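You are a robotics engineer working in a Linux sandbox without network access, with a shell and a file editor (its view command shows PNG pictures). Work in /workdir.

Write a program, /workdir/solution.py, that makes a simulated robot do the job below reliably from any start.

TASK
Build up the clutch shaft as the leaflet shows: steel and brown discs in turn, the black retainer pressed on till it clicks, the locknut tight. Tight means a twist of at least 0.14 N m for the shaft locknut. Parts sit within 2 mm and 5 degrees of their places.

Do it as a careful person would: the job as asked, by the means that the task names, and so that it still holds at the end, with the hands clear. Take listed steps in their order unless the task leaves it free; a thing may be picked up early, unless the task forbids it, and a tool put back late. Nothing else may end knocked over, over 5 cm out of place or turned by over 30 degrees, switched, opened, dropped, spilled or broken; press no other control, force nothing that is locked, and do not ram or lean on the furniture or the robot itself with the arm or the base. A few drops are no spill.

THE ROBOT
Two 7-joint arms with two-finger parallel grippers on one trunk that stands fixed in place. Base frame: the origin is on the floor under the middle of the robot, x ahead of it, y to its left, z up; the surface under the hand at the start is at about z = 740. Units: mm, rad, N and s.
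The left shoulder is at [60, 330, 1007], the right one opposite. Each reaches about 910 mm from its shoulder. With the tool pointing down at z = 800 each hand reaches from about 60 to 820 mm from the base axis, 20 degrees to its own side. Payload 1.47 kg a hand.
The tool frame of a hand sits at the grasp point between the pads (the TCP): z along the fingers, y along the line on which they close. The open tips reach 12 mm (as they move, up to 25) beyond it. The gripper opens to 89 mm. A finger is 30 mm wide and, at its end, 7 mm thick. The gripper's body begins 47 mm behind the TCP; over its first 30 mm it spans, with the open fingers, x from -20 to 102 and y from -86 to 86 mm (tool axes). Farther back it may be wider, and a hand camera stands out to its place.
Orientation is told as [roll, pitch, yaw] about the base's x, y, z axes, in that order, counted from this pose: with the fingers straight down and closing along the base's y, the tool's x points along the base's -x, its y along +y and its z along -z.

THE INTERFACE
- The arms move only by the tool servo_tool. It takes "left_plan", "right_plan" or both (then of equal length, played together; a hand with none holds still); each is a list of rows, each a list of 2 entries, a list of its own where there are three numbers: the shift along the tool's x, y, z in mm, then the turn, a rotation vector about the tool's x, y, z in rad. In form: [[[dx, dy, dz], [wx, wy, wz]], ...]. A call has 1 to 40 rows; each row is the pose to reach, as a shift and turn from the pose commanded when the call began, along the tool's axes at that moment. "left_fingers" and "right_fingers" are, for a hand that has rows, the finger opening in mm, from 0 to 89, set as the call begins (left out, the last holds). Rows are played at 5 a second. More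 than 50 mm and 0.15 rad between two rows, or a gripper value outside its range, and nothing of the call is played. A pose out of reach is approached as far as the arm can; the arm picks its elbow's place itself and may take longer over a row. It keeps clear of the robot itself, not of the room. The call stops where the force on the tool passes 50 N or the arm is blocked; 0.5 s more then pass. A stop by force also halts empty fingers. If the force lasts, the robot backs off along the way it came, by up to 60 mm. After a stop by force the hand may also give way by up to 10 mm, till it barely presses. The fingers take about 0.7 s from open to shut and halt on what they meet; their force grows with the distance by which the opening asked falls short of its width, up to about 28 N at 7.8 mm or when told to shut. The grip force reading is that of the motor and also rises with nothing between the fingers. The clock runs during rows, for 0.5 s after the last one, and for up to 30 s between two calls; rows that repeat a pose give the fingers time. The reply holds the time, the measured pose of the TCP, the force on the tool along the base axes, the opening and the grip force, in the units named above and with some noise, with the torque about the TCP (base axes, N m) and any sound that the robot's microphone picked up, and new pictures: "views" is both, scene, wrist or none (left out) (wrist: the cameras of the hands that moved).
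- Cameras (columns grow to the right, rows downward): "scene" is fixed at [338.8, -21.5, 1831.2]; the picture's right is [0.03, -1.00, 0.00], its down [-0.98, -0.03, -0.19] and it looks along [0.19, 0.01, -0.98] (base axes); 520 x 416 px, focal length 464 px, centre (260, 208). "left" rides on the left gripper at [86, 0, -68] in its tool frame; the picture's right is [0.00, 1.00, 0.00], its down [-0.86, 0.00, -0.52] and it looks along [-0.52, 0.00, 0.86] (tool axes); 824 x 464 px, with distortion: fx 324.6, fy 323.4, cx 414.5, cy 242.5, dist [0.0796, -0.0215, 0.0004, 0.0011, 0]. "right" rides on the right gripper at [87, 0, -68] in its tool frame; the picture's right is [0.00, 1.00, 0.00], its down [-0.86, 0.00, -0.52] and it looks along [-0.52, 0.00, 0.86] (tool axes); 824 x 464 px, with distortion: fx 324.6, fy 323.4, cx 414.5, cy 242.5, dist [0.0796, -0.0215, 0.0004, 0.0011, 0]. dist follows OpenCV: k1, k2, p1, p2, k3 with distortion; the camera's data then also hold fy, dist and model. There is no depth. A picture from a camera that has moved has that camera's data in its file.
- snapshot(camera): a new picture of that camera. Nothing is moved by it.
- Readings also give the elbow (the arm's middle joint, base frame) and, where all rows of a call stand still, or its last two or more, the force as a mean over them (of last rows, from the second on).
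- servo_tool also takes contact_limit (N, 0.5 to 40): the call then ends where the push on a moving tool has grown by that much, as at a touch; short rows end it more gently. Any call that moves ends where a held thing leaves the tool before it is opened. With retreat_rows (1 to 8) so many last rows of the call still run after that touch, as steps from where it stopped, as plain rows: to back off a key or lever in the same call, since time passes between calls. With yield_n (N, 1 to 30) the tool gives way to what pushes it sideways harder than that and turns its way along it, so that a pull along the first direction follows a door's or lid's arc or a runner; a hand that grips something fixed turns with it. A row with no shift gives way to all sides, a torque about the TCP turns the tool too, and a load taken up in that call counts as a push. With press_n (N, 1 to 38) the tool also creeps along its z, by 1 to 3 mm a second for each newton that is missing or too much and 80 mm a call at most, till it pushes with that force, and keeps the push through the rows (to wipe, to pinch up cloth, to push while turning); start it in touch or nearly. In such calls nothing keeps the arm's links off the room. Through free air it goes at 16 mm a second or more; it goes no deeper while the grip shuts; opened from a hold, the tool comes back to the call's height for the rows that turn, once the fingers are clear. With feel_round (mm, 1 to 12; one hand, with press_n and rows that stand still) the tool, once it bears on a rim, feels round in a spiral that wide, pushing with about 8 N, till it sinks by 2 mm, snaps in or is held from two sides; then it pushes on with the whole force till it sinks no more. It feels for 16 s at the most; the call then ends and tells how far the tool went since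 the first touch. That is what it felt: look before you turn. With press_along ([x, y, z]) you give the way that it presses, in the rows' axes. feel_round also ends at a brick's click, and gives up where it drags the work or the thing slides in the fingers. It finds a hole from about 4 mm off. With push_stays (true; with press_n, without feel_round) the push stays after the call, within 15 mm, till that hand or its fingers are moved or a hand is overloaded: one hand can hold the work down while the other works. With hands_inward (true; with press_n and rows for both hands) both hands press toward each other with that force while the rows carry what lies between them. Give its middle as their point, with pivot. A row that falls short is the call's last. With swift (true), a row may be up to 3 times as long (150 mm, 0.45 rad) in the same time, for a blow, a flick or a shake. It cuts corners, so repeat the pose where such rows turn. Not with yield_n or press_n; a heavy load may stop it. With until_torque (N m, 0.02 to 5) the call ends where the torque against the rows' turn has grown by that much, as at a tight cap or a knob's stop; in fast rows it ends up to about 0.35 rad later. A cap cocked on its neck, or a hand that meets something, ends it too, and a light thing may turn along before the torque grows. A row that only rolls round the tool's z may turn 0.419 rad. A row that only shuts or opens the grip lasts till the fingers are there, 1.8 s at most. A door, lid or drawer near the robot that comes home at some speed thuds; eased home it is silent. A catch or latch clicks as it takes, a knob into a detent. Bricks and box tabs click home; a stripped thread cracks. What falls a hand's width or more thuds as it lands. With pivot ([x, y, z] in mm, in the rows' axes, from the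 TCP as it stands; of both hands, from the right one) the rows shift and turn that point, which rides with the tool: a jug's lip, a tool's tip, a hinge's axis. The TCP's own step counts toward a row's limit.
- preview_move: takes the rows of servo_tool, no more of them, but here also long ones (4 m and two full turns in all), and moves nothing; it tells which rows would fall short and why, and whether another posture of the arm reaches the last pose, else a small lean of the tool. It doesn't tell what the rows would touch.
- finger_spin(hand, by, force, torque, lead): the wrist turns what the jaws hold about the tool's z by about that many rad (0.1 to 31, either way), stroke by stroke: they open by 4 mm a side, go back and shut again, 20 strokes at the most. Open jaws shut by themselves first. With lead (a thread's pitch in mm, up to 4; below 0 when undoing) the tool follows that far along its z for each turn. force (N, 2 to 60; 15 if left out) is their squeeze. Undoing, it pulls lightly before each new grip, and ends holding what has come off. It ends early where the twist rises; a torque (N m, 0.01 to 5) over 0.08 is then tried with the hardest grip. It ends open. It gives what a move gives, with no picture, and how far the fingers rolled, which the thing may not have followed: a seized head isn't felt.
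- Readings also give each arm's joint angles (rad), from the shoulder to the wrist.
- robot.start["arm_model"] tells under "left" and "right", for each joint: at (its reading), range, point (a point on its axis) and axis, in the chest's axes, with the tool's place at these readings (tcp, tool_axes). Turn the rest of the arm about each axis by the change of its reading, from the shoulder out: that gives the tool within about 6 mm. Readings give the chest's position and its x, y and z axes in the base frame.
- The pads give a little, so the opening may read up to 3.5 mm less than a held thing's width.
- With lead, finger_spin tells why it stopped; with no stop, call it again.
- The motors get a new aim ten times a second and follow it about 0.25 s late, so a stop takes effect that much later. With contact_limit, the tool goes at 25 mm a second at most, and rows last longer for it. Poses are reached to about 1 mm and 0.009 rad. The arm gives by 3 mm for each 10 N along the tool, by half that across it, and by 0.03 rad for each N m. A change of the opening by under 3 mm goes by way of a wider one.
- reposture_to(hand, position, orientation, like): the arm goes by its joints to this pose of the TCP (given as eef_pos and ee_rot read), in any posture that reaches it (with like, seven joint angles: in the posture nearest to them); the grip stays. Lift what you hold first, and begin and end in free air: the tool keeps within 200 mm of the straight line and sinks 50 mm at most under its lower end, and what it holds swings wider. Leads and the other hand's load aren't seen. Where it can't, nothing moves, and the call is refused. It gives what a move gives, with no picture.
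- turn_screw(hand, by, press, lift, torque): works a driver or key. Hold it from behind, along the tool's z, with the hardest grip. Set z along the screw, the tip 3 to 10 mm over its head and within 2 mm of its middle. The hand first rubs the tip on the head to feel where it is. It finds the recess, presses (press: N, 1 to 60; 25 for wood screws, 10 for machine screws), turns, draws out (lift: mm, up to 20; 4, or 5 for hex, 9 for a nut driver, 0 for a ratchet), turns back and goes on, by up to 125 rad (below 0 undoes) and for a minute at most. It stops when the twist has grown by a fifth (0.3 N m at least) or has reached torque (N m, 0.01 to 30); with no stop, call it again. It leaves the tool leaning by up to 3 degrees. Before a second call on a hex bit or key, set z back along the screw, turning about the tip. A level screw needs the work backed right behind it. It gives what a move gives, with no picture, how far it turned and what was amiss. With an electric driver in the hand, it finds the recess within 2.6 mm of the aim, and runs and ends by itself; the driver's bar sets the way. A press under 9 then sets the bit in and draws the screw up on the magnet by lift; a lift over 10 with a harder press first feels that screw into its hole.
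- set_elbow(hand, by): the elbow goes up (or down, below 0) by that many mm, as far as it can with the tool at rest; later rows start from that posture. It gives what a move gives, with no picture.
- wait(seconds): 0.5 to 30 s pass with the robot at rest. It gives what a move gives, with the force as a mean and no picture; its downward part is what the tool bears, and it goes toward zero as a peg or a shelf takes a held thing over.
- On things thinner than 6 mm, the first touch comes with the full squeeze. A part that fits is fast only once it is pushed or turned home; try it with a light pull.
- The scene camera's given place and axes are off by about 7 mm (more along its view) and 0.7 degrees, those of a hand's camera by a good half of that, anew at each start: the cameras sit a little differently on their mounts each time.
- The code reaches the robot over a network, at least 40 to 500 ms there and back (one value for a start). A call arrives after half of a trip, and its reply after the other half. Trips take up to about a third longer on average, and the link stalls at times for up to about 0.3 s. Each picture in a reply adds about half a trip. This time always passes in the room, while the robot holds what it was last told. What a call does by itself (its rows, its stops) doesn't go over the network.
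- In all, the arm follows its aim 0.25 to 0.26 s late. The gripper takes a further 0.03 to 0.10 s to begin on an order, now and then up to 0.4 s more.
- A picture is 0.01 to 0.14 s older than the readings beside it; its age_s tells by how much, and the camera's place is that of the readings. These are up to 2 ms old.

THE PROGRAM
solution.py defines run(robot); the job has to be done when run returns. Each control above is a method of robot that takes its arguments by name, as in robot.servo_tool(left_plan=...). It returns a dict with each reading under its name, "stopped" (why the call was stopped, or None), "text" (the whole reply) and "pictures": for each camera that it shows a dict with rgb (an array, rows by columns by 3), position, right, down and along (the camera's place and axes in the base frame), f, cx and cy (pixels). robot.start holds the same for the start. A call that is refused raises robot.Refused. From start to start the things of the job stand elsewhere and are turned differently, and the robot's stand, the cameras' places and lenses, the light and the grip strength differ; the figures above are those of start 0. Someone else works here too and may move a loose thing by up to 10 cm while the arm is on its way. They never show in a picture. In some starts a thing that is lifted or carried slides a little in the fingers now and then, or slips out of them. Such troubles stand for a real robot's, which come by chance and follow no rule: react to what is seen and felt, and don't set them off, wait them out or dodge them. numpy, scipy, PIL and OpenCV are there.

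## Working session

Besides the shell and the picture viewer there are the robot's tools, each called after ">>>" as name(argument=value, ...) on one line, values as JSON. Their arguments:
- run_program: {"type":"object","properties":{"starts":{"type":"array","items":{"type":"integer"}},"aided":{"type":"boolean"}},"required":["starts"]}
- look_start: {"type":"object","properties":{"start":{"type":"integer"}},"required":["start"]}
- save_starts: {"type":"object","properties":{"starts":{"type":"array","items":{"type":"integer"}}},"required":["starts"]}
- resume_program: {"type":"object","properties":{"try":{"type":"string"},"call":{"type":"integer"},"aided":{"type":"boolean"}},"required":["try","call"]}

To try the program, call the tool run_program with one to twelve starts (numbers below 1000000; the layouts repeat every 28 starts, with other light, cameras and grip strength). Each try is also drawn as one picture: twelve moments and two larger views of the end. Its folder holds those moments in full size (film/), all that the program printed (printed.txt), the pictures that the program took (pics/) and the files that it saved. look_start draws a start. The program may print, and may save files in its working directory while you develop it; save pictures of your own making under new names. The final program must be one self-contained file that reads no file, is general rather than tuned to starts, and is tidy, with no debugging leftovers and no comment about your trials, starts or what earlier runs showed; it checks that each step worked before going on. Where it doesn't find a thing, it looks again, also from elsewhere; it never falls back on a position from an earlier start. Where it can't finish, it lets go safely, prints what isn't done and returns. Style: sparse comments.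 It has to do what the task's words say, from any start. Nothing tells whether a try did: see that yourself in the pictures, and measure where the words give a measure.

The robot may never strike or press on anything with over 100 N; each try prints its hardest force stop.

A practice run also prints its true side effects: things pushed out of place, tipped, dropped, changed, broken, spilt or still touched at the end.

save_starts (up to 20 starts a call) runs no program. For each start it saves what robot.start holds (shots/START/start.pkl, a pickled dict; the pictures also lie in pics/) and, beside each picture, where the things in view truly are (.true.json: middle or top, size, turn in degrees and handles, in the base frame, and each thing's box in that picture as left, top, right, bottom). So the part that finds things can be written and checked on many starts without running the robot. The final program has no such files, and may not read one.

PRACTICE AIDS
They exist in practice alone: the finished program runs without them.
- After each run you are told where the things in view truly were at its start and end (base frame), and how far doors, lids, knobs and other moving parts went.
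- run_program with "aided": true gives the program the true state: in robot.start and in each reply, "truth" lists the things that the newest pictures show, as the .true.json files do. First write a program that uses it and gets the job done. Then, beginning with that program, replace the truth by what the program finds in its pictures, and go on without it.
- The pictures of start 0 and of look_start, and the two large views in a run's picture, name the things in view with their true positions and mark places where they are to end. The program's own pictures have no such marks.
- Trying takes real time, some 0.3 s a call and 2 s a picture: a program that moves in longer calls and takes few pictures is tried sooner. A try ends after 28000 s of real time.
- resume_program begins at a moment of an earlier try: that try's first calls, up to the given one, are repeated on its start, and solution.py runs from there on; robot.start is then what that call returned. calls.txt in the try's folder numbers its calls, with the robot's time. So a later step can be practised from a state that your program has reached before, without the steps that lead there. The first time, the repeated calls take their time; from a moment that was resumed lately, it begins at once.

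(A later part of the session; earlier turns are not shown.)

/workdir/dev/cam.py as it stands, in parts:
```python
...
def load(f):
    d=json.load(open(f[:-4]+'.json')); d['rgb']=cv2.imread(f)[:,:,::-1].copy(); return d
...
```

```bash
cd /workdir; ls dev runs; wc -l dev/*.py; cat dev/p1_motion.py
```

```text
dev:
ba.py
base.py
cam.py
collect.py
dbg.py
exp.py
last.sh
m.png
m2.png
meas.py
mont.py
p1_motion.py
pm.py

runs:
003_start0
004_start0
005_start0
006_start0
007_start2
008_start2
009_start2
010_start2
011_start21
011_start6
   36 dev/ba.py
   23 dev/base.py
   28 dev/cam.py
   34 dev/collect.py
   29 dev/dbg.py
   63 dev/exp.py
   19 dev/meas.py
   12 dev/mont.py
  251 dev/p1_motion.py
    9 dev/pm.py
  504 total
"""Builds up the clutch shaft. Units: mm, rad, N. Poses are 4 x 4 matrices in the base frame."""
import cv2
import numpy as np
from scipy.optimize import least_squares
from scipy.spatial.transform import Rotation

PI = np.pi
UP = np.array([0.0, 0.0, 1.0])
TOOL_DOWN = np.diag([-1.0, 1.0, -1.0])
SIDE = {"left": 1, "right": -1}
TABLE_Z = 740.0


class Trouble(Exception):
    """A step that cannot be finished."""


# ---------------------------------------------------------------- geometry

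def unit(v):
    v = np.asarray(v, float)
    return v / np.maximum(np.linalg.norm(v, axis=-1, keepdims=True), 1e-9)


def turn(vector):
    return cv2.Rodrigues(np.array(vector, float))[0]


def turn_vector(R):
    return Rotation.from_matrix(R).as_rotvec()


def about_z(angle):
    return turn([0, 0, angle])


def frame(p=(0, 0, 0), R=np.eye(3)):
    T = np.eye(4)
    T[:3, :3], T[:3, 3] = R, p
    return T


def inverse(T):
    return frame(-T[:3, :3].T @ T[:3, 3], T[:3, :3].T)


def apply(T, points):
    return np.asarray(points, float) @ T[:3, :3].T + T[:3, 3]


def shifted(T, by):
    return frame(T[:3, 3] + by, T[:3, :3])


def distance(A, B):
    return np.linalg.norm(A[:3, 3] - B[:3, 3])


def angle_between(a, b):
    return np.arccos(np.clip(unit(a) @ unit(b), -1, 1))


def swing(a, b):
    """The shortest turn vector that takes direction a to b."""
    axis = np.cross(a, b)
    return (unit(axis) if np.linalg.norm(axis) > 1e-8 else np.array([1.0, 0, 0])) * angle_between(a, b)


def wrap(angle, period=2 * PI):
    return (angle + period / 2) % period - period / 2


def heading(R):
    flat = turn(-swing(UP, R[:, 2])) @ R
    return np.arctan2(flat[1, 0], flat[0, 0])


def tool_pose(p, yaw=0.0, lean=0.0):
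    """Fingers down, turned by yaw, the tips leaning away from the hand camera."""
    return frame(p, about_z(yaw) @ turn([0, -lean, 0]) @ TOOL_DOWN)


def tip_reach(opening):
    """How far the finger tips stand beyond the TCP."""
    return np.sqrt(55.0 ** 2 - ((opening - 18.6) / 2) ** 2) - 29.8


# ---------------------------------------------------------------- cameras

class View:
    """One picture of a hand camera, with the pose of the tool that took it."""

    MOUNT = frame([86.5, 0, -68.35], turn([0, -0.5438, 0]) @ about_z(PI / 2))

    def __init__(self, picture, opening, mount_error):
        self.rgb, self.opening = picture["rgb"], opening
        self.K = np.array([[picture["f"], 0, picture["cx"]],
                           [0, picture.get("fy", picture["f"]), picture["cy"]], [0, 0, 1]], float)
        self.dist = np.array(picture.get("dist", np.zeros(5)), float)
        axes = np.array([picture["right"], picture["down"], picture["along"]]).T
        self.given = frame(picture["position"], Rotation.from_matrix(axes).as_matrix())
        self.tool = self.given @ inverse(self.MOUNT)
        self.remount(mount_error)

    def remount(self, error):
        self.pose = self.given @ frame(error[:3], turn(error[3:]))
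        self.eye, self.axes = self.pose[:3, 3], self.pose[:3, :3]

    def project(self, points):
        q = (np.asarray(points, float) - self.eye) @ self.axes
        depth = np.maximum(q[..., 2], 1e-3)
        x, y = np.clip(q[..., 0] / depth, -1.8, 1.8), np.clip(q[..., 1] / depth, -1.3, 1.3)
        k1, k2, p1, p2, k3 = self.dist
        r = x * x + y * y
        g = 1 + r * (k1 + r * (k2 + r * k3))
        u = x * g + 2 * p1 * x * y + p2 * (r + 2 * x * x)
        v = y * g + p1 * (r + 2 * y * y) + 2 * p2 * x * y
        return np.stack([self.K[0, 0] * u + self.K[0, 2], self.K[1, 1] * v + self.K[1, 2]], -1)

    def normalised(self, pixels):
        flat = cv2.undistortPointsIter(np.asarray(pixels, float).reshape(-1, 1, 2), self.K, self.dist,
                                       None, None, (cv2.TERM_CRITERIA_COUNT, 15, 0)).reshape(-1, 2)
        return np.c_[flat, np.ones(len(flat))]

    def on_level(self, pixels, z):
        rays = self.normalised(pixels) @ self.axes.T
        return self.eye + rays * ((z - self.eye[2]) / np.minimum(rays[:, 2], -1e-3))[:, None]


# ---------------------------------------------------------------- arms

class Arm:
    def __init__(self, robot, name):
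        self.robot, self.name, self.side = robot, name, SIDE[name]
        self.reading = robot.start
        self.shoulder = np.array(robot.start["chest position"]) + robot.start["arm_model"][name]["point"][0]
        self.mount_error = np.zeros(6)
        self.heard = ""
        self.resync()

    def read(self, key):
        return self.reading[f"{self.name}_{key}"]

    @property
    def opening(self):
        return self.read("grip_width")

    @property
    def force(self):
        return np.array(self.reading.get(f"{self.name}_mean force", self.read("contact_force")))

    def measured(self):
        return frame(self.read("eef_pos"), Rotation.from_euler("xyz", self.read("ee_rot")).as_matrix() @ TOOL_DOWN)

    def resync(self):
        self.aim, self.samples = self.measured(), 1

    def call(self, control, **arguments):
        self.reading = getattr(self.robot, control)(**arguments)
        self.heard += str(self.reading.get("heard", ""))
        return self.reading

    def split(self, T):
        """Lean and yaw of a tool pose; the yaw is counted the way that this wrist can turn."""
        lean = swing(-UP, T[:3, 2])
        flat = turn(-lean) @ T[:3, :3] @ TOOL_DOWN
        middle = self.side * 0.6 * PI
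        return lean, middle + wrap(np.arctan2(flat[1, 0], flat[0, 0]) - middle)

    def between(self, A, B, step=45.0, angle=0.13):
        (lean_a, yaw_a), (lean_b, yaw_b) = self.split(A), self.split(B)
        swept = np.hypot(np.linalg.norm(lean_b - lean_a), yaw_b - yaw_a)
        count = int(max(1, np.ceil(distance(A, B) / step), np.ceil(swept / angle)))
        return [frame(A[:3, 3] + s * (B[:3, 3] - A[:3, 3]),
                      turn(lean_a + s * (lean_b - lean_a)) @ about_z(yaw_a + s * (yaw_b - yaw_a)) @ TOOL_DOWN)
                for s in np.arange(1, count + 1) / count]

    def path(self, stops, start=None, **spacing):
        poses = [self.aim if start is None else start]
        for stop in stops:
            poses += self.between(poses[-1], stop, **spacing)
        return poses[1:]

    def rows(self, poses):
        rows, last = [], np.zeros(3)
        for T in poses:
            step = inverse(self.aim) @ T
            w = turn_vector(step[:3, :3])
            last = min((w, w - 2 * PI * unit(w)), key=lambda v: np.linalg.norm(v - last))
            rows.append([step[:3, 3].tolist(), last.tolist()])
        return rows

    def slack(self, T):
        """How much farther the arm could stretch, by the lengths of its links."""
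        wrist = T[:3, 3] - 247 * T[:3, 2] - self.shoulder
        along = wrist @ T[:3, 2]
        return 645 - np.hypot(along, np.linalg.norm(wrist - along * T[:3, 2]) - 76)

    def can_follow(self, stops):
        poses = self.path(stops, step=400, angle=0.7)
        try:
            reply = self.robot.preview_move(**{f"{self.name}_plan": self.rows(poses)})
        except self.robot.Refused:
            return False
        return "fall short" not in reply["text"]

    def move(self, *stops, step=45.0, rest=0, fingers=None, **options):
        """Goes through the stops on straight lines; tells whether it got to the last."""
        poses = self.path(stops or [self.aim], step=step)
        poses += poses[-1:] * rest
        if fingers is not None:
            options[f"{self.name}_fingers"] = float(np.clip(fingers, 0, 89))
        while poses:
            count = min(len(poses), 40)
            if np.linalg.norm(self.rows(poses[:count])[-1][1]) > 2.8:
                count = min(count, 20)
            batch, poses = poses[:count], poses[count:]
            self.call("servo_tool", **{f"{self.name}_plan": self.rows(batch)}, **options)
            if not self.track([self.aim] + batch):
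                return False
        return True

    def track(self, poses):
        """Keeps the estimate of the commanded pose, which single readings give only roughly."""
        now, goal = self.measured(), poses[-1]
        if self.reading["stopped"]:
            line = np.concatenate([np.linspace(a[:3, 3], b[:3, 3], 40) for a, b in zip(poses, poses[1:])])
            gaps = np.linalg.norm(line - now[:3, 3], axis=1)
            if gaps.min() < 2.5 and np.allclose(poses[0][:3, :3], goal[:3, :3], atol=0.02):
                self.aim = frame(line[gaps.argmin()], goal[:3, :3])
            else:
                self.resync()
            return False
        error = turn_vector(now[:3, :3] @ goal[:3, :3].T)
        free = np.linalg.norm(self.force) < 3.5
        if free and (distance(now, goal) > 4 or np.linalg.norm(error) > 0.04):
            self.resync()
            return False
        self.aim = goal
        if free:
            self.samples = min(self.samples + 1, 7)
            self.aim = frame(goal[:3, 3] + (now[:3, 3] - goal[:3, 3]) / self.samples,
                             turn(error / self.samples) @ goal[:3, :3])
        return True

    def grip(self, opening):
        self.move(rest=3, fingers=opening)

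    def look(self):
        picture = self.robot.snapshot(camera=self.name)["pictures"][self.name]
        return View(picture, self.opening, self.mount_error)
```

```bash
cd /workdir; cat dev/dbg.py dev/collect.py dev/ba.py dev/cam.py dev/exp.py
```

```text
import pickle as _pk, time as _tm
class _Spy:
    def __init__(s,r):
        s.__dict__['r']=r; s.__dict__['shots']=[]; s.__dict__['last']=r.start; s.__dict__['tag']=''; s.__dict__['n']=0
    def __getattr__(s,k):
        f=getattr(s.r,k)
        if k in('start','Refused'): return f
        def g(**a):
            s.__dict__['n']+=1
            try: r=f(**a)
            except s.r.Refused as e:
                print('      REFUSED',k,e); raise
            if 'time_s' in r: s.__dict__['last']=r
            L=s.last
            if k=='preview_move':
                if 'short' in r['text']: print(f'      #{s.n} preview',r['text'][:170])
            elif k!='snapshot':
                h=a.get('hand') or ('left' if 'left_plan' in a else 'right')
                extra=' | '.join(l for l in r['text'].split('\n') if not l.startswith(('left','right','chest','time'))).split('; the commanded')[0].replace('the force on the tool changed by as much as was asked','touch')
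                print(f"      #{s.n} {L['time_s']:.0f}s",h[0],k[:5],L[h+'_eef_pos'],L[h+'_ee_rot'],'F',L[h+'_contact_force'],'w',L[h+'_grip_width'],L[h+'_grasp_force'],extra)
            for c,p in r.get('pictures',{}).items():
                q=dict(p); q['rgb']=cv2.imencode('.png',p['rgb'])[1]
                s.shots.append(dict(cam=c,pic=q,n=s.n,tag=s.tag,truth=r.get('truth'),read={x:y for x,y in L.items() if x not in('pictures','truth','text')}))
                print(f'      #{s.n} pic {len(s.shots)-1} {c}')
            return r
        return g
    def save(s): _pk.dump(s.shots,open('shots.pkl','wb'))
SURVEY=[((400,340,1020),0.0,0.0),((430,120,1020),0.0,0.0),((600,40,990),1.1,0.0),((670,130,970),0.0,0.0),((740,100,990),0.0,0.6),((660,-30,1000),0.8,0.45),((680,350,970),0.0,0.0),((520,200,980),2.2,0.0)]
def run(robot):
    robot=_Spy(robot)
    arms={h:Arm(robot,h) for h in SIDE}
    def park(a): a.move(tool_pose([330,a.side*450,1020],a.side*0.5))
    for a in arms.values(): park(a)
    truth={}
    for a in arms.values():
        for p,yaw,lean in SURVEY:
            robot.__dict__['tag']='survey'
            ok=a.move(tool_pose([p[0],p[1]*a.side,p[2]],yaw*a.side,lean),rest=1,fingers=89)
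            if not ok: print('SHORT',a.name,p)
            a.look()
            for t in robot.shots[-1]['truth']:
                if 'size' in t: truth[t['name']]=t
        park(a)
    by=truth['clutch basket']['centre'][1]
    for a in arms.values():
        for k,t in truth.items():
            if not any(w in k for w in ('piston','spring','hub','pinion','bearing','nut')): continue
            c=np.array(t['centre'])
            if (c[1]>by)!=(a.side>0): continue
            near=np.hypot(*(c-truth['clutch basket']['centre'])[:2])<150
            for yaw,back,z in ((0.1,0,85),(1.0,35,95)):
                for lean in (0,.2,.4,.6):
                    T=tool_pose(c,yaw*a.side*(1 if lean<.3 else .3),lean); T=shifted(T,-T[:3,2]*(z if not near else 150)-T[:3,0]*back)
                    if a.slack(T)>12: break
                hi=frame([min(T[0,3],640),T[1,3],940],T[:3,:3])
                robot.__dict__['tag']=k
                if not (a.move(*([hi] if back==0 else []),T,rest=1)): print('SHORT',k)
                a.look()
            a.move(hi)
        park(a)
    robot.save()
import sys; sys.path.insert(0,'dev')
from cam import *
def calib(cams,verbose=True):
    sift=cv2.SIFT_create(3000,contrastThreshold=0.015,enable_precise_upscale=True)
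    F=[]
    for c in cams:
        g=cv2.cvtColor(c.rgb,cv2.COLOR_RGB2GRAY)
        k,d=sift.detectAndCompute(g,None); F.append((c.norm([x.pt for x in k]),d))
    M=[]; bf=cv2.BFMatcher()
    for i in range(len(cams)):
        for j in range(i):
            if np.linalg.norm(cams[i].tn-cams[j].tn)<15: continue
            m=[a for a,b in bf.knnMatch(F[i][1],F[j][1],k=2) if a.distance<0.7*b.distance]
            if len(m)>5: M.append((i,j,np.c_[F[i][0][[a.queryIdx for a in m]],np.ones(len(m))],np.c_[F[j][0][[a.trainIdx for a in m]],np.ones(len(m))]))
    def res(x,M):
        for c in cams:c.set(x)
        o=[]
        for i,j,a,b in M:
            A,B=cams[i],cams[j]; t=B.t-A.t; t/=np.linalg.norm(t)
            E=A.R.T@np.cross(np.eye(3),t)@B.R
            l1=b@E.T; l2=a@E
            o.append(324*(a*l1).sum(1)/np.sqrt((l1[:,:2]**2).sum(1)+(l2[:,:2]**2).sum(1)))
        return o
    x=np.zeros(6)
    for th in [12,4,1.5,1.0]:
        r=res(x,M); M2=[(i,j,a[abs(e)<th],b[abs(e)<th]) for (i,j,a,b),e in zip(M,r)]
        s=least_squares(lambda x:np.concatenate(res(x,M2)),x,loss='cauchy',f_scale=th/4,x_scale=[1,1,1,.003,.003,.003]); x=s.x
    r=np.concatenate(res(x,M2))
    if verbose:
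        print(len(r),'rms',r.std().round(3),'x',x[:3].round(2),np.degrees(x[3:]).round(3),'sd',(np.sqrt(np.diag(np.linalg.inv(s.jac.T@s.jac)))*r.std()*[1,1,1,57,57,57]).round(3))
    return x
if __name__=='__main__':
    for h in ['left','right']:
        for runs in (['004'],['005'],['003','004','005']):
            fs=[f for r in runs for f in sorted(glob.glob(f'runs/{r}_start0/pics/*_{h}.png'))]
            print(h,runs); calib([Cam(load(f)) for f in fs])
import numpy as np, cv2, json, glob
from scipy.spatial.transform import Rotation as Rot
from scipy.optimize import least_squares
def load(f):
    d=json.load(open(f[:-4]+'.json')); d['rgb']=cv2.imread(f)[:,:,::-1].copy(); return d
class Cam:
    def __init__(s,p,corr=np.zeros(6)):
        s.p=p; s.rgb=p['rgb']
        s.K=np.array([[p['f'],0,p['cx']],[0,p.get('fy',p['f']),p['cy']],[0,0,1.]]); s.D=np.array(p.get('dist',np.zeros(5)),float)
        s.Rn=Rot.from_matrix(np.array([p['right'],p['down'],p['along']]).T).as_matrix(); s.tn=np.array(p['position'],float)
        s.set(corr)
    def set(s,c):
        s.R=s.Rn@Rot.from_rotvec(c[3:]).as_matrix(); s.t=s.tn+s.Rn@c[:3]; return s
    def proj(s,X):
        X=np.asarray(X,float); q=(X-s.t)@s.R; x=q[...,0]/q[...,2]; y=q[...,1]/q[...,2]; r=x*x+y*y
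        k1,k2,p1,p2,k3=s.D; g=1+r*(k1+r*(k2+r*k3))
        return np.stack([s.K[0,0]*(x*g+2*p1*x*y+p2*(r+2*x*x))+s.K[0,2], s.K[1,1]*(y*g+p1*(r+2*y*y)+2*p2*x*y)+s.K[1,2]],-1)
    def norm(s,uv):
        return cv2.undistortPointsIter(np.asarray(uv,float).reshape(-1,1,2),s.K,s.D,None,None,(3,20,1e-9)).reshape(-1,2)
    def ray(s,uv):
        n=s.norm(uv); d=np.c_[n,np.ones(len(n))]@s.R.T; return d/np.linalg.norm(d,axis=1)[:,None]
    def at_z(s,uv,z):
        d=s.ray(uv); return s.t+d*((z-s.t[2])/d[:,2])[:,None]
    def warp(s,o,ex,ey,n,m):
        g=np.stack(np.meshgrid(np.arange(n),np.arange(m)),-1)
        X=np.array(o)+g[...,:1]*np.array(ex)+g[...,1:]*np.array(ey)
        uv=s.proj(X).astype(np.float32)
        return cv2.remap(s.rgb,uv[...,0],uv[...,1],cv2.INTER_CUBIC)
import numpy as np, cv2, pickle
from scipy.spatial.transform import Rotation as Rot
R0=np.diag([-1.,1.,-1.])
def rpy(r,p,y): return Rot.from_euler('xyz',[r,p,y]).as_matrix()@R0
def tip(w): return -29.8+np.sqrt(55**2-((w-18.6)/2)**2)
class B:
    def __init__(s,robot):
        s.r=robot; s.last=robot.start; s.cmd={h:s.pose(h) for h in('left','right')}; s.n={'left':1,'right':1}
        s.T={}; s.upd(robot.start)
    def upd(s,r):
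        s.T=r.get('truth') or s.T
    def truth(s,name=''):
        r=s.r.snapshot(camera='scene'); t=r['truth']
        t=t['things'] if isinstance(t,dict) else t
        return [x for x in t if name in x['name']]
    def pose(s,h):
        return np.array(s.last[h+'_eef_pos'],float), rpy(*s.last[h+'_ee_rot'])
    def show(s,h,tag):
        L=s.last; extra=[l for l in L['text'].split('\n') if not l.startswith(('left','right','chest','time'))]
        print(f"{L['time_s']:6.1f}",h[0],tag,'->',L[h+'_eef_pos'],L[h+'_ee_rot'],'F',L[h+'_contact_force'],'T',L[h+'_torque'],'w',L[h+'_grip_width'],L[h+'_grasp_force'],' | '.join(extra).replace('; the commanded pose now lies on the row\'s line, as far along as the tool got','').replace('the force on the tool changed by as much as was asked','touch'))
    def go(s,h,p=None,R=None,step=45,astep=0.14,hold=0,fingers=None,quiet=False,**kw):
        p0,Rc=s.cmd[h]
        if R is None:R=Rc
        if p is None:p=p0
        p=np.array(p,float)
        d=Rc.T@(p-p0); w=Rot.from_matrix(Rc.T@R).as_rotvec()
        n=int(min(40-hold,max(1,np.ceil(np.linalg.norm(d)/step),np.ceil(np.linalg.norm(w)/astep))))
        rows=[[list(d*k/n),list(w*k/n)] for k in range(1,n+1)]
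        rows+=[rows[-1]]*hold
        a={h+'_plan':rows}
        if fingers is not None:a[h+'_fingers']=fingers
        s.last=s.r.servo_tool(**a,**kw)
        m,Rm=s.pose(h)
        if 'press_n' in kw or 'yield_n' in kw: s.cmd[h]=(m,R); s.n[h]=1
        elif s.last['stopped']:
            u=(p-p0)/max(np.linalg.norm(p-p0),1e-6); s.cmd[h]=(p0+u*(u@(m-p0)),R if np.linalg.norm(w)<.02 else Rm)
        elif np.linalg.norm(m-p)>5: s.cmd[h]=(m,Rm); s.n[h]=1; print('SHORT')
        else:
            if np.linalg.norm(s.last[h+'_contact_force'])<2.5:
                s.n[h]=min(s.n[h]+1,8); p=p+(m-p)/s.n[h]
            s.cmd[h]=(p,R)
        if not quiet or s.last['stopped']: s.show(h,'go %s'%np.round(p,1))
        return s.last
    def call(s,h,f,**kw):
        s.last=getattr(s.r,f)(**kw); s.cmd[h]=s.pose(h); s.n[h]=1; s.show(h,f); return s.last
    def over(s,h,xy,yaw=0,fingers=None,z=935,**kw):
        p,R=s.cmd[h]
        if p[2]<z-5: s.go(h,[p[0],p[1],z],quiet=True)
        s.go(h,[xy[0],xy[1],z],rpy(0,0,yaw),fingers=fingers,quiet=True,**kw)
    def pick(s,h,xy,w,ztip,yaw=0,sq=0):
        s.over(h,xy,yaw,fingers=min(89,w+14))
        s.go(h,[xy[0],xy[1],ztip+tip(w)+15],quiet=True)
        s.go(h,[xy[0],xy[1],ztip+tip(w)],step=5,contact_limit=6)
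        s.go(h,fingers=sq,hold=3)
        p=s.cmd[h][0]; s.go(h,p+[0,0,25],step=8,hold=1,views='wrist')
    def park(s,h):
        s.over(h,[380,330 if h=='left' else -330],0,z=960)
    def look(s,h,C):
        s.over(h,[C[0]-20,C[1]],0,z=915,fingers=89,hold=3,views='wrist')
        for x in s.truth():
            if 'centre' in x and np.hypot(x['centre'][0]-C[0],x['centre'][1]-C[1])<50: print('     T',x['name'],x['centre'],x.get('yaw'),x.get('tilt'),x.get('foot_top_z'))
        for x in (s.last['truth']['things'] if isinstance(s.last['truth'],dict) else s.last['truth']):
            if 'centre' in x and np.hypot(x['centre'][0]-C[0],x['centre'][1]-C[1])<50: print('     W',x['name'],x['centre'],x.get('yaw'),x.get('tilt'),x.get('foot_top_z'))
```

```bash
cd /workdir; cat > dev/sh.py <<'EOF'
import sys,pickle,cv2,numpy as np
# usage: sh.py rundir idx... -> dev/m.png
S=pickle.load(open(sys.argv[1]+'/shots.pkl','rb'))
idx=[int(a) for a in sys.argv[2:]] or range(len(S))
ims=[]
for i in idx:
    im=cv2.imdecode(S[i]['pic']['rgb'],1)[:,:,::-1].copy()
    cv2.putText(im,f"{i} {S[i]['cam']} {S[i]['tag']}",(5,20),0,.7,(0,0,255),2); ims.append(im)
n=2 if len(ims)<=6 else 3
while len(ims)%n: ims.append(ims[0]*0)
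m=np.vstack([np.hstack(ims[i:i+n]) for i in range(0,len(ims),n)])
if m.shape[1]>2000: m=cv2.resize(m,None,fx=2000/m.shape[1],fy=2000/m.shape[1],interpolation=cv2.INTER_AREA)
cv2.imwrite('dev/m.png',m)
EOF
python dev/sh.py runs/011_start21 0 1 2 3 4 5 6 7 8; python - <<'EOF'
import pickle
S=pickle.load(open('/workdir/runs/011_start6/shots.pkl','rb'))
for i,s in enumerate(S):
    r=s['read'];h=s['cam']
    print(i,h,s['tag'],r[h+'_eef_pos'],r[h+'_ee_rot'],r[h+'_joint angles'],r[h+'_elbow'])
st=pickle.load(open('/workdir/shots/6/start.pkl','rb'))
print(st['arm_model'])
EOF
```

```text
0 left survey [400.2, 342.1, 1020.0] [0.0, 0.0, 0.005] [0.944, -0.696, -0.749, 2.309, -0.459, 1.4, -2.728] [-2.1, 476.9, 1254.8]
1 left survey [431.6, 120.7, 1020.6] [0.0, 0.0, 0.005] [1.237, -0.223, -0.661, 2.07, -0.143, 1.251, -2.503] [82.5, 364.9, 1301.6]
2 left survey [600.8, 39.8, 989.8] [0.005, 0.003, 1.094] [0.981, 0.609, -0.735, 1.278, 0.403, 1.407, -1.777] [201.7, 186.4, 1224.1]
3 left survey [670.1, 130.0, 969.9] [-0.002, 0.004, -0.002] [0.634, 0.689, -0.525, 1.136, 0.332, 1.4, -2.99] [252.2, 219.8, 1206.2]
4 left survey [739.8, 100.5, 990.1] [-0.002, -0.6, 0.002] [0.894, 0.574, -0.663, 1.56, 0.22, 0.55, -2.883] [208.9, 202.6, 1229.1]
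5 left survey [660.8, -30.3, 999.3] [0.002, -0.448, 0.798] [0.942, 1.012, -0.778, 0.646, 0.204, 1.511, -1.84] [245.0, 136.2, 1133.6]
6 left survey [680.3, 350.6, 969.5] [0.001, 0.0, 0.002] [-0.298, 0.56, 0.382, 1.304, -0.209, 1.316, -3.056] [254.0, 368.2, 1230.7]
7 left survey [519.3, 199.5, 980.2] [-0.004, 0.002, 2.199] [-0.021, 0.016, 0.3, 1.986, -0.007, 1.136, -0.66] [115.5, 315.6, 1299.7]
8 right survey [400.5, -339.6, 1019.9] [0.0, 0.004, 0.002] [-0.815, -0.599, 0.625, 2.318, 0.344, 1.347, 2.782] [-10.2, -212.1, 1272.7]
9 right survey [429.6, -119.6, 1020.0] [0.0, 0.004, 0.0] [-1.124, -0.901, 1.157, 2.009, 0.799, 1.597, 2.995] [9.5, -113.0, 1204.9]
10 right survey [477.9, -97.7, 1011.6] [0.0, 0.0, -0.305] [-1.733, -1.627, 0.843, 1.777, 1.463, 2.295, 3.061] [145.8, -45.7, 1024.9]
11 right survey [668.5, -131.3, 968.9] [0.002, 0.002, -0.002] [-2.257, -1.463, 1.068, 1.082, 1.719, 2.065, 2.957] [277.2, -135.6, 1065.9]
12 right survey [739.7, -99.8, 990.6] [-0.002, -0.6, 0.0] [-2.012, -1.712, 1.012, 1.475, 1.93, 1.518, 2.93] [225.1, -81.1, 994.2]
13 right survey [729.8, -81.9, 992.2] [0.019, -0.56, -0.114] [-1.934, -1.55, 1.175, 1.405, 1.679, 1.407, 3.065] [210.1, -73.9, 1033.4]
14 right survey [680.5, -351.7, 971.6] [0.005, -0.003, 0.0] [-2.461, -1.316, 1.3, 1.216, 1.421, 1.906, 2.546] [309.8, -193.9, 1092.6]
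15 right survey [635.0, -311.5, 971.9] [0.0, -0.005, -0.571] [-2.346, -1.573, 0.988, 1.468, 1.641, 2.145, 3.061] [295.9, -149.9, 1036.5]
16 left clutch piston [738.3, 332.3, 835.6] [-0.002, -0.002, 0.103] [0.014, 0.873, -0.028, 1.129, 0.024, 1.138, -3.054] [318.5, 329.4, 1158.3]
17 left clutch piston [757.6, 361.4, 845.8] [-0.002, 0.002, 0.998] [0.031, 0.986, -0.161, 0.908, 0.143, 1.257, -2.246] [331.3, 334.4, 1124.4]
18 left black spring retainer [430.5, 94.8, 829.6] [0.0, 0.002, 0.103] [0.457, 0.117, 0.108, 2.339, -0.017, 0.688, -2.461] [134.2, 287.8, 1292.3]
19 left black spring retainer [449.0, 123.4, 838.6] [0.0, 0.003, 1.002] [0.454, 0.099, 0.033, 2.327, 0.0, 0.717, -1.653] [136.1, 294.4, 1292.2]
20 right green return spring [502.0, -120.3, 896.0] [0.003, 0.004, -0.098] [-1.632, -1.731, 1.114, 1.957, 1.557, 2.058, 2.827] [125.0, -42.4, 983.8]
21 right green return spring [507.3, -128.4, 896.0] [0.001, 0.003, -0.346] [-1.658, -1.742, 1.105, 1.951, 1.567, 2.068, 3.058] [133.1, -42.4, 982.9]
22 right splined hub [684.5, -360.8, 850.8] [-0.005, 0.005, -0.103] [-2.428, -1.614, 1.272, 1.381, 1.665, 1.857, 2.595] [315.0, -177.6, 1011.3]
23 right splined hub [694.1, -375.8, 856.5] [-0.005, -0.002, -0.569] [-2.48, -1.574, 1.299, 1.319, 1.639, 1.831, 3.061] [321.6, -187.4, 1019.4]
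24 right clutch pinion [635.9, -203.3, 910.6] [0.004, -0.002, -0.099] [-2.063, -1.485, 1.265, 1.51, 1.504, 1.88, 2.787] [244.1, -98.5, 1047.9]
25 right clutch pinion [642.3, -213.5, 911.0] [0.002, 0.0, -0.386] [-2.108, -1.518, 1.229, 1.485, 1.548, 1.916, 3.063] [251.3, -104.7, 1039.2]
26 right blue sealed bearing [648.9, -409.0, 841.9] [0.0, 0.002, -0.092] [-2.389, -1.587, 1.347, 1.56, 1.587, 1.794, 2.428] [311.0, -168.2, 1016.1]
27 right blue sealed bearing [660.0, -430.7, 849.3] [0.002, 0.0, -0.731] [-2.477, -1.595, 1.314, 1.484, 1.62, 1.826, 3.063] [322.1, -186.8, 1013.2]
28 right shaft locknut [498.3, -312.1, 832.7] [0.0, 0.0, -0.103] [-1.796, -1.696, 1.323, 2.213, 1.524, 1.843, 2.388] [175.3, -55.7, 986.4]
29 right shaft locknut [513.3, -333.8, 840.5] [0.005, -0.002, -0.815] [-1.899, -1.724, 1.285, 2.157, 1.548, 1.892, 3.061] [201.3, -68.8, 975.8]
{'left': {'at': [1.06954, -0.43581, -0.39951, 2.09789, -0.16616, 1.45054, -2.41746], 'range': [[-3.05433, 3.05433], [-2.02458, 2.05949], [-3.05433, 3.05433], [-0.05236, 3.15905], [-3.05433, 3.05433], [-1.65806, 3.10669], [-3.05433, 3.05433]], 'point': [[60.0, 330.0, 0.0], [60.0, 330.0, 0.0], [0.6, 438.4, 265.6], [39.6, 409.8, 286.0], [309.6, 188.1, 320.8], [309.6, 188.1, 320.8], [366.6, 137.8, 223.8]], 'axis': [[0.0, 0.0, -1.0], [0.877, 0.4806, 0.0], [0.2028, -0.3701, -0.9066], [0.6384, 0.752, -0.1642], [-0.7437, 0.6576, 0.12], [0.6624, 0.7492, 0.0], [0.0001, 0.0, 1.0]], 'slides': [False, False, False, False, False, False, False], 'tcp': [366.6, 137.8, 74.0], 'tool_axes': [[-1.0, 0.0, 0.0001], [0.0, 1.0, 0.0], [-0.0001, 0.0, -1.0]]}, 'right': {'at': [-0.96395, -0.25813, 0.13055, 1.91026, 0.03334, 1.48754, 2.30122], 'range': [[-3.05433, 3.05433], [-2.02458, 2.05949], [-3.05433, 3.05433], [-0.05236, 3.15905], [-3.05433, 3.05433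], [-1.65806, 3.10669], [-3.05433, 3.05433]], 'point': [[60.0, -330.0, 0.0], [60.0, -330.0, 0.0], [17.3, -268.6, 283.3], [51.7, -306.0, 296.6], [285.6, -563.3, 345.3], [285.6, -563.3, 345.3], [336.3, -620.0, 248.3]], 'axis': [[0.0, 0.0, 1.0], [0.8214, 0.5703, 0.0], [-0.1456, 0.2097, 0.9669], [0.7427, 0.6688, -0.0332], [0.6648, -0.7424, -0.0832], [0.745, 0.6671, 0.0], [-0.0001, 0.0, -1.0]], 'slides': [False, False, False, False, False, False, False], 'tcp': [336.3, -620.0, 98.5], 'tool_axes': [[-1.0, 0.0001, 0.0001], [0.0001, 1.0, 0.0], [-0.0001, 0.0, -1.0]]}}
```

View /workdir/dev/m.png

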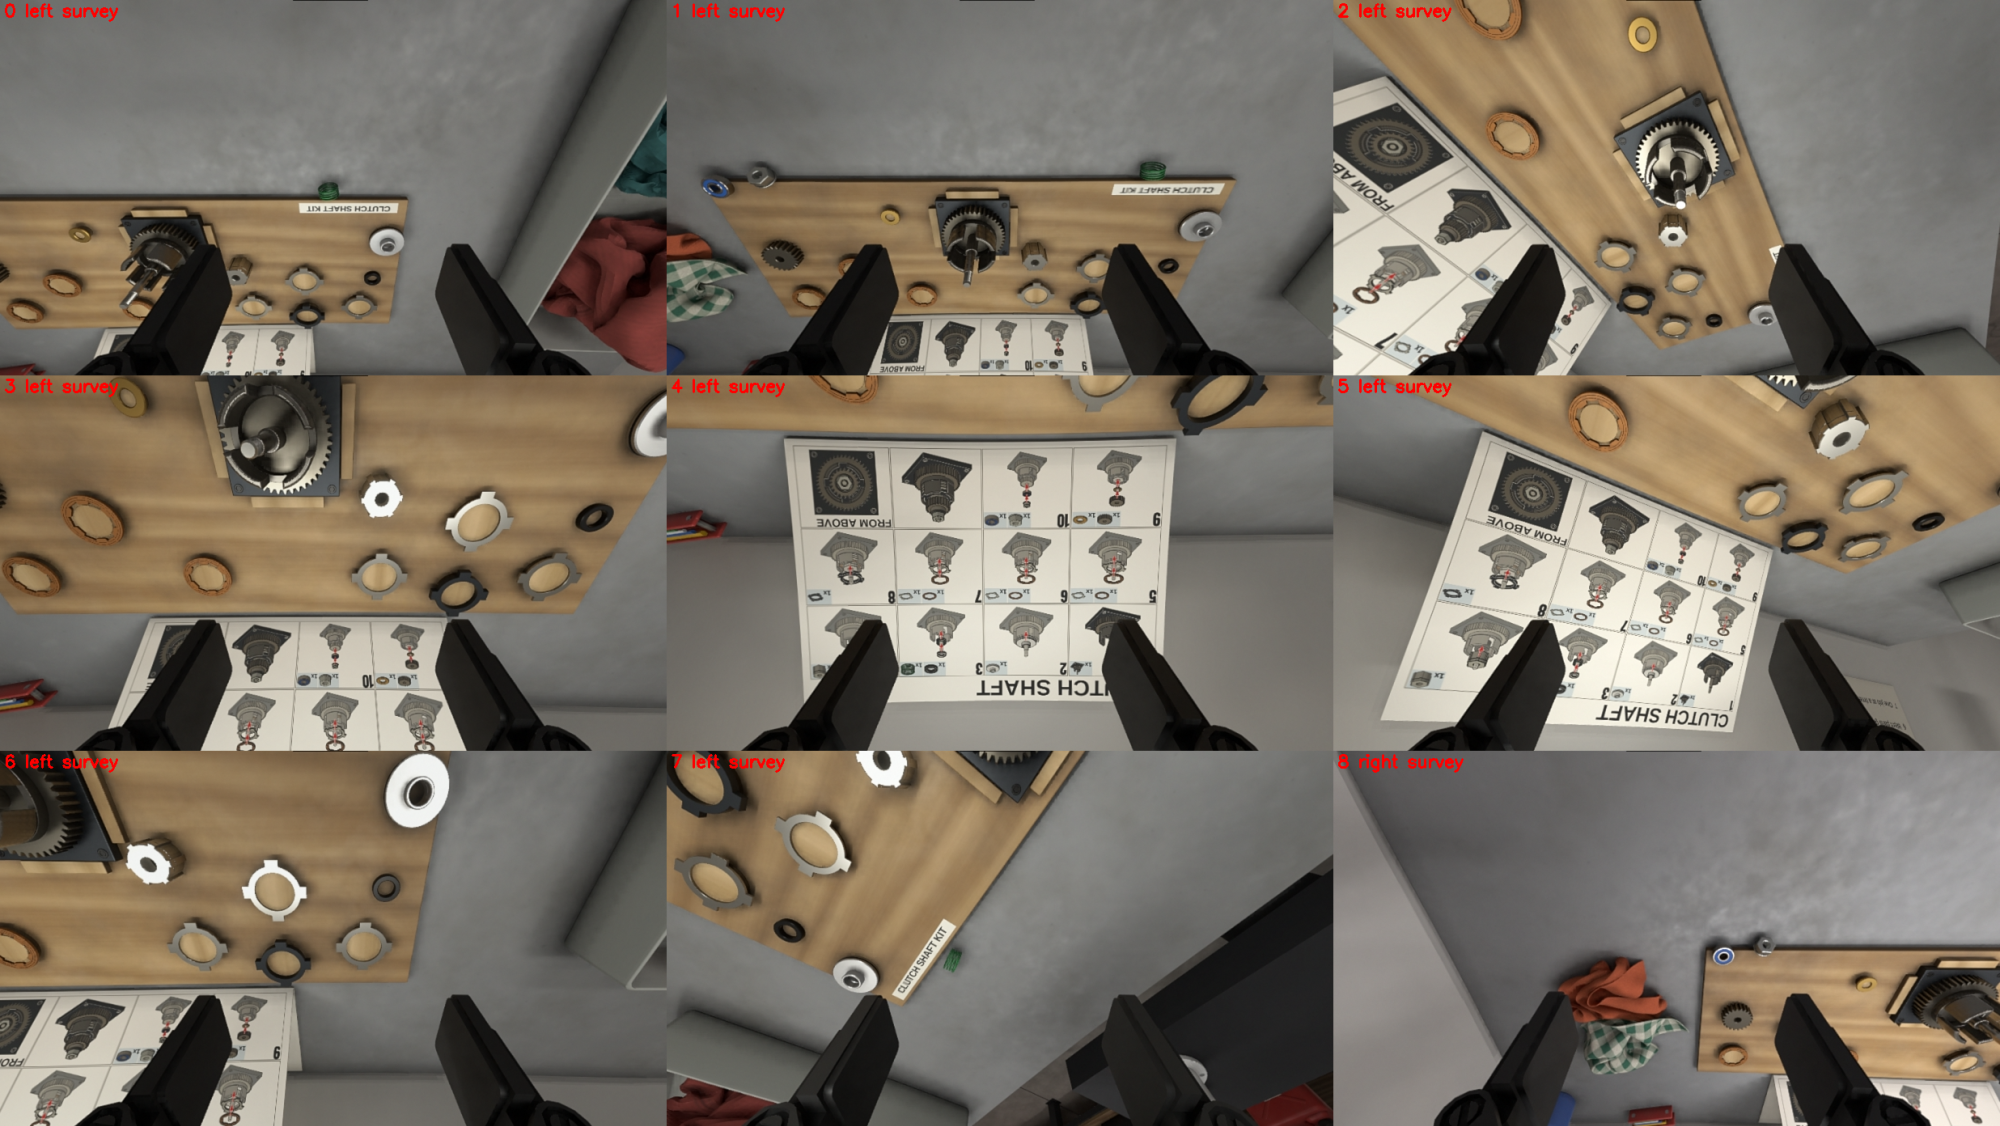

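```bash
cd /workdir
python - <<'EOF'
import pickle,json,glob,numpy as np
names=set()
for s in range(28):
    st=pickle.load(open(f'shots/{s}/start.pkl','rb'))
    T={}
    for f in glob.glob(f'shots/{s}/pics/*.true.json'):
        d=json.load(open(f)); d=d['things'] if isinstance(d,dict) else d
        for t in d:
            if 'size' in t or t['name'] not in T: T[t['name']]=t
    b=np.array(T['clutch basket']['centre'])
    print(s,b[:2],'L',np.round(st['left_eef_pos']).astype(int),st['left_joint angles'][6],'R',np.round(st['right_eef_pos']).astype(int),st['right_joint angles'][6], st['left_ee_rot'][2],st['right_ee_rot'][2])
    if s in(0,9,15,22):
        for k,t in T.items():
            if not any(w in k for w in('disc','washer','piston','spring','hub','pinion','bearing','nut')): print('    ',{x:y for x,y in t.items() if x!='box'})
EOF
```

```text
0 [555. -20.] L [ 416  202 1024] -2.707 R [ 398 -236 1055] -2.423 0.0 0.0
     {'name': 'clutch basket', 'centre': [555.0, -20.0, 811.0], 'size': [110.0, 110.0, 118.0], 'yaw': -90.0, 'tilt': 0, 'foot_top_z': [752.0, 870.0]}Traceback (most recent call last):
  File "<stdin>", line 10, in <module>
KeyError: 'clutch basket'
```

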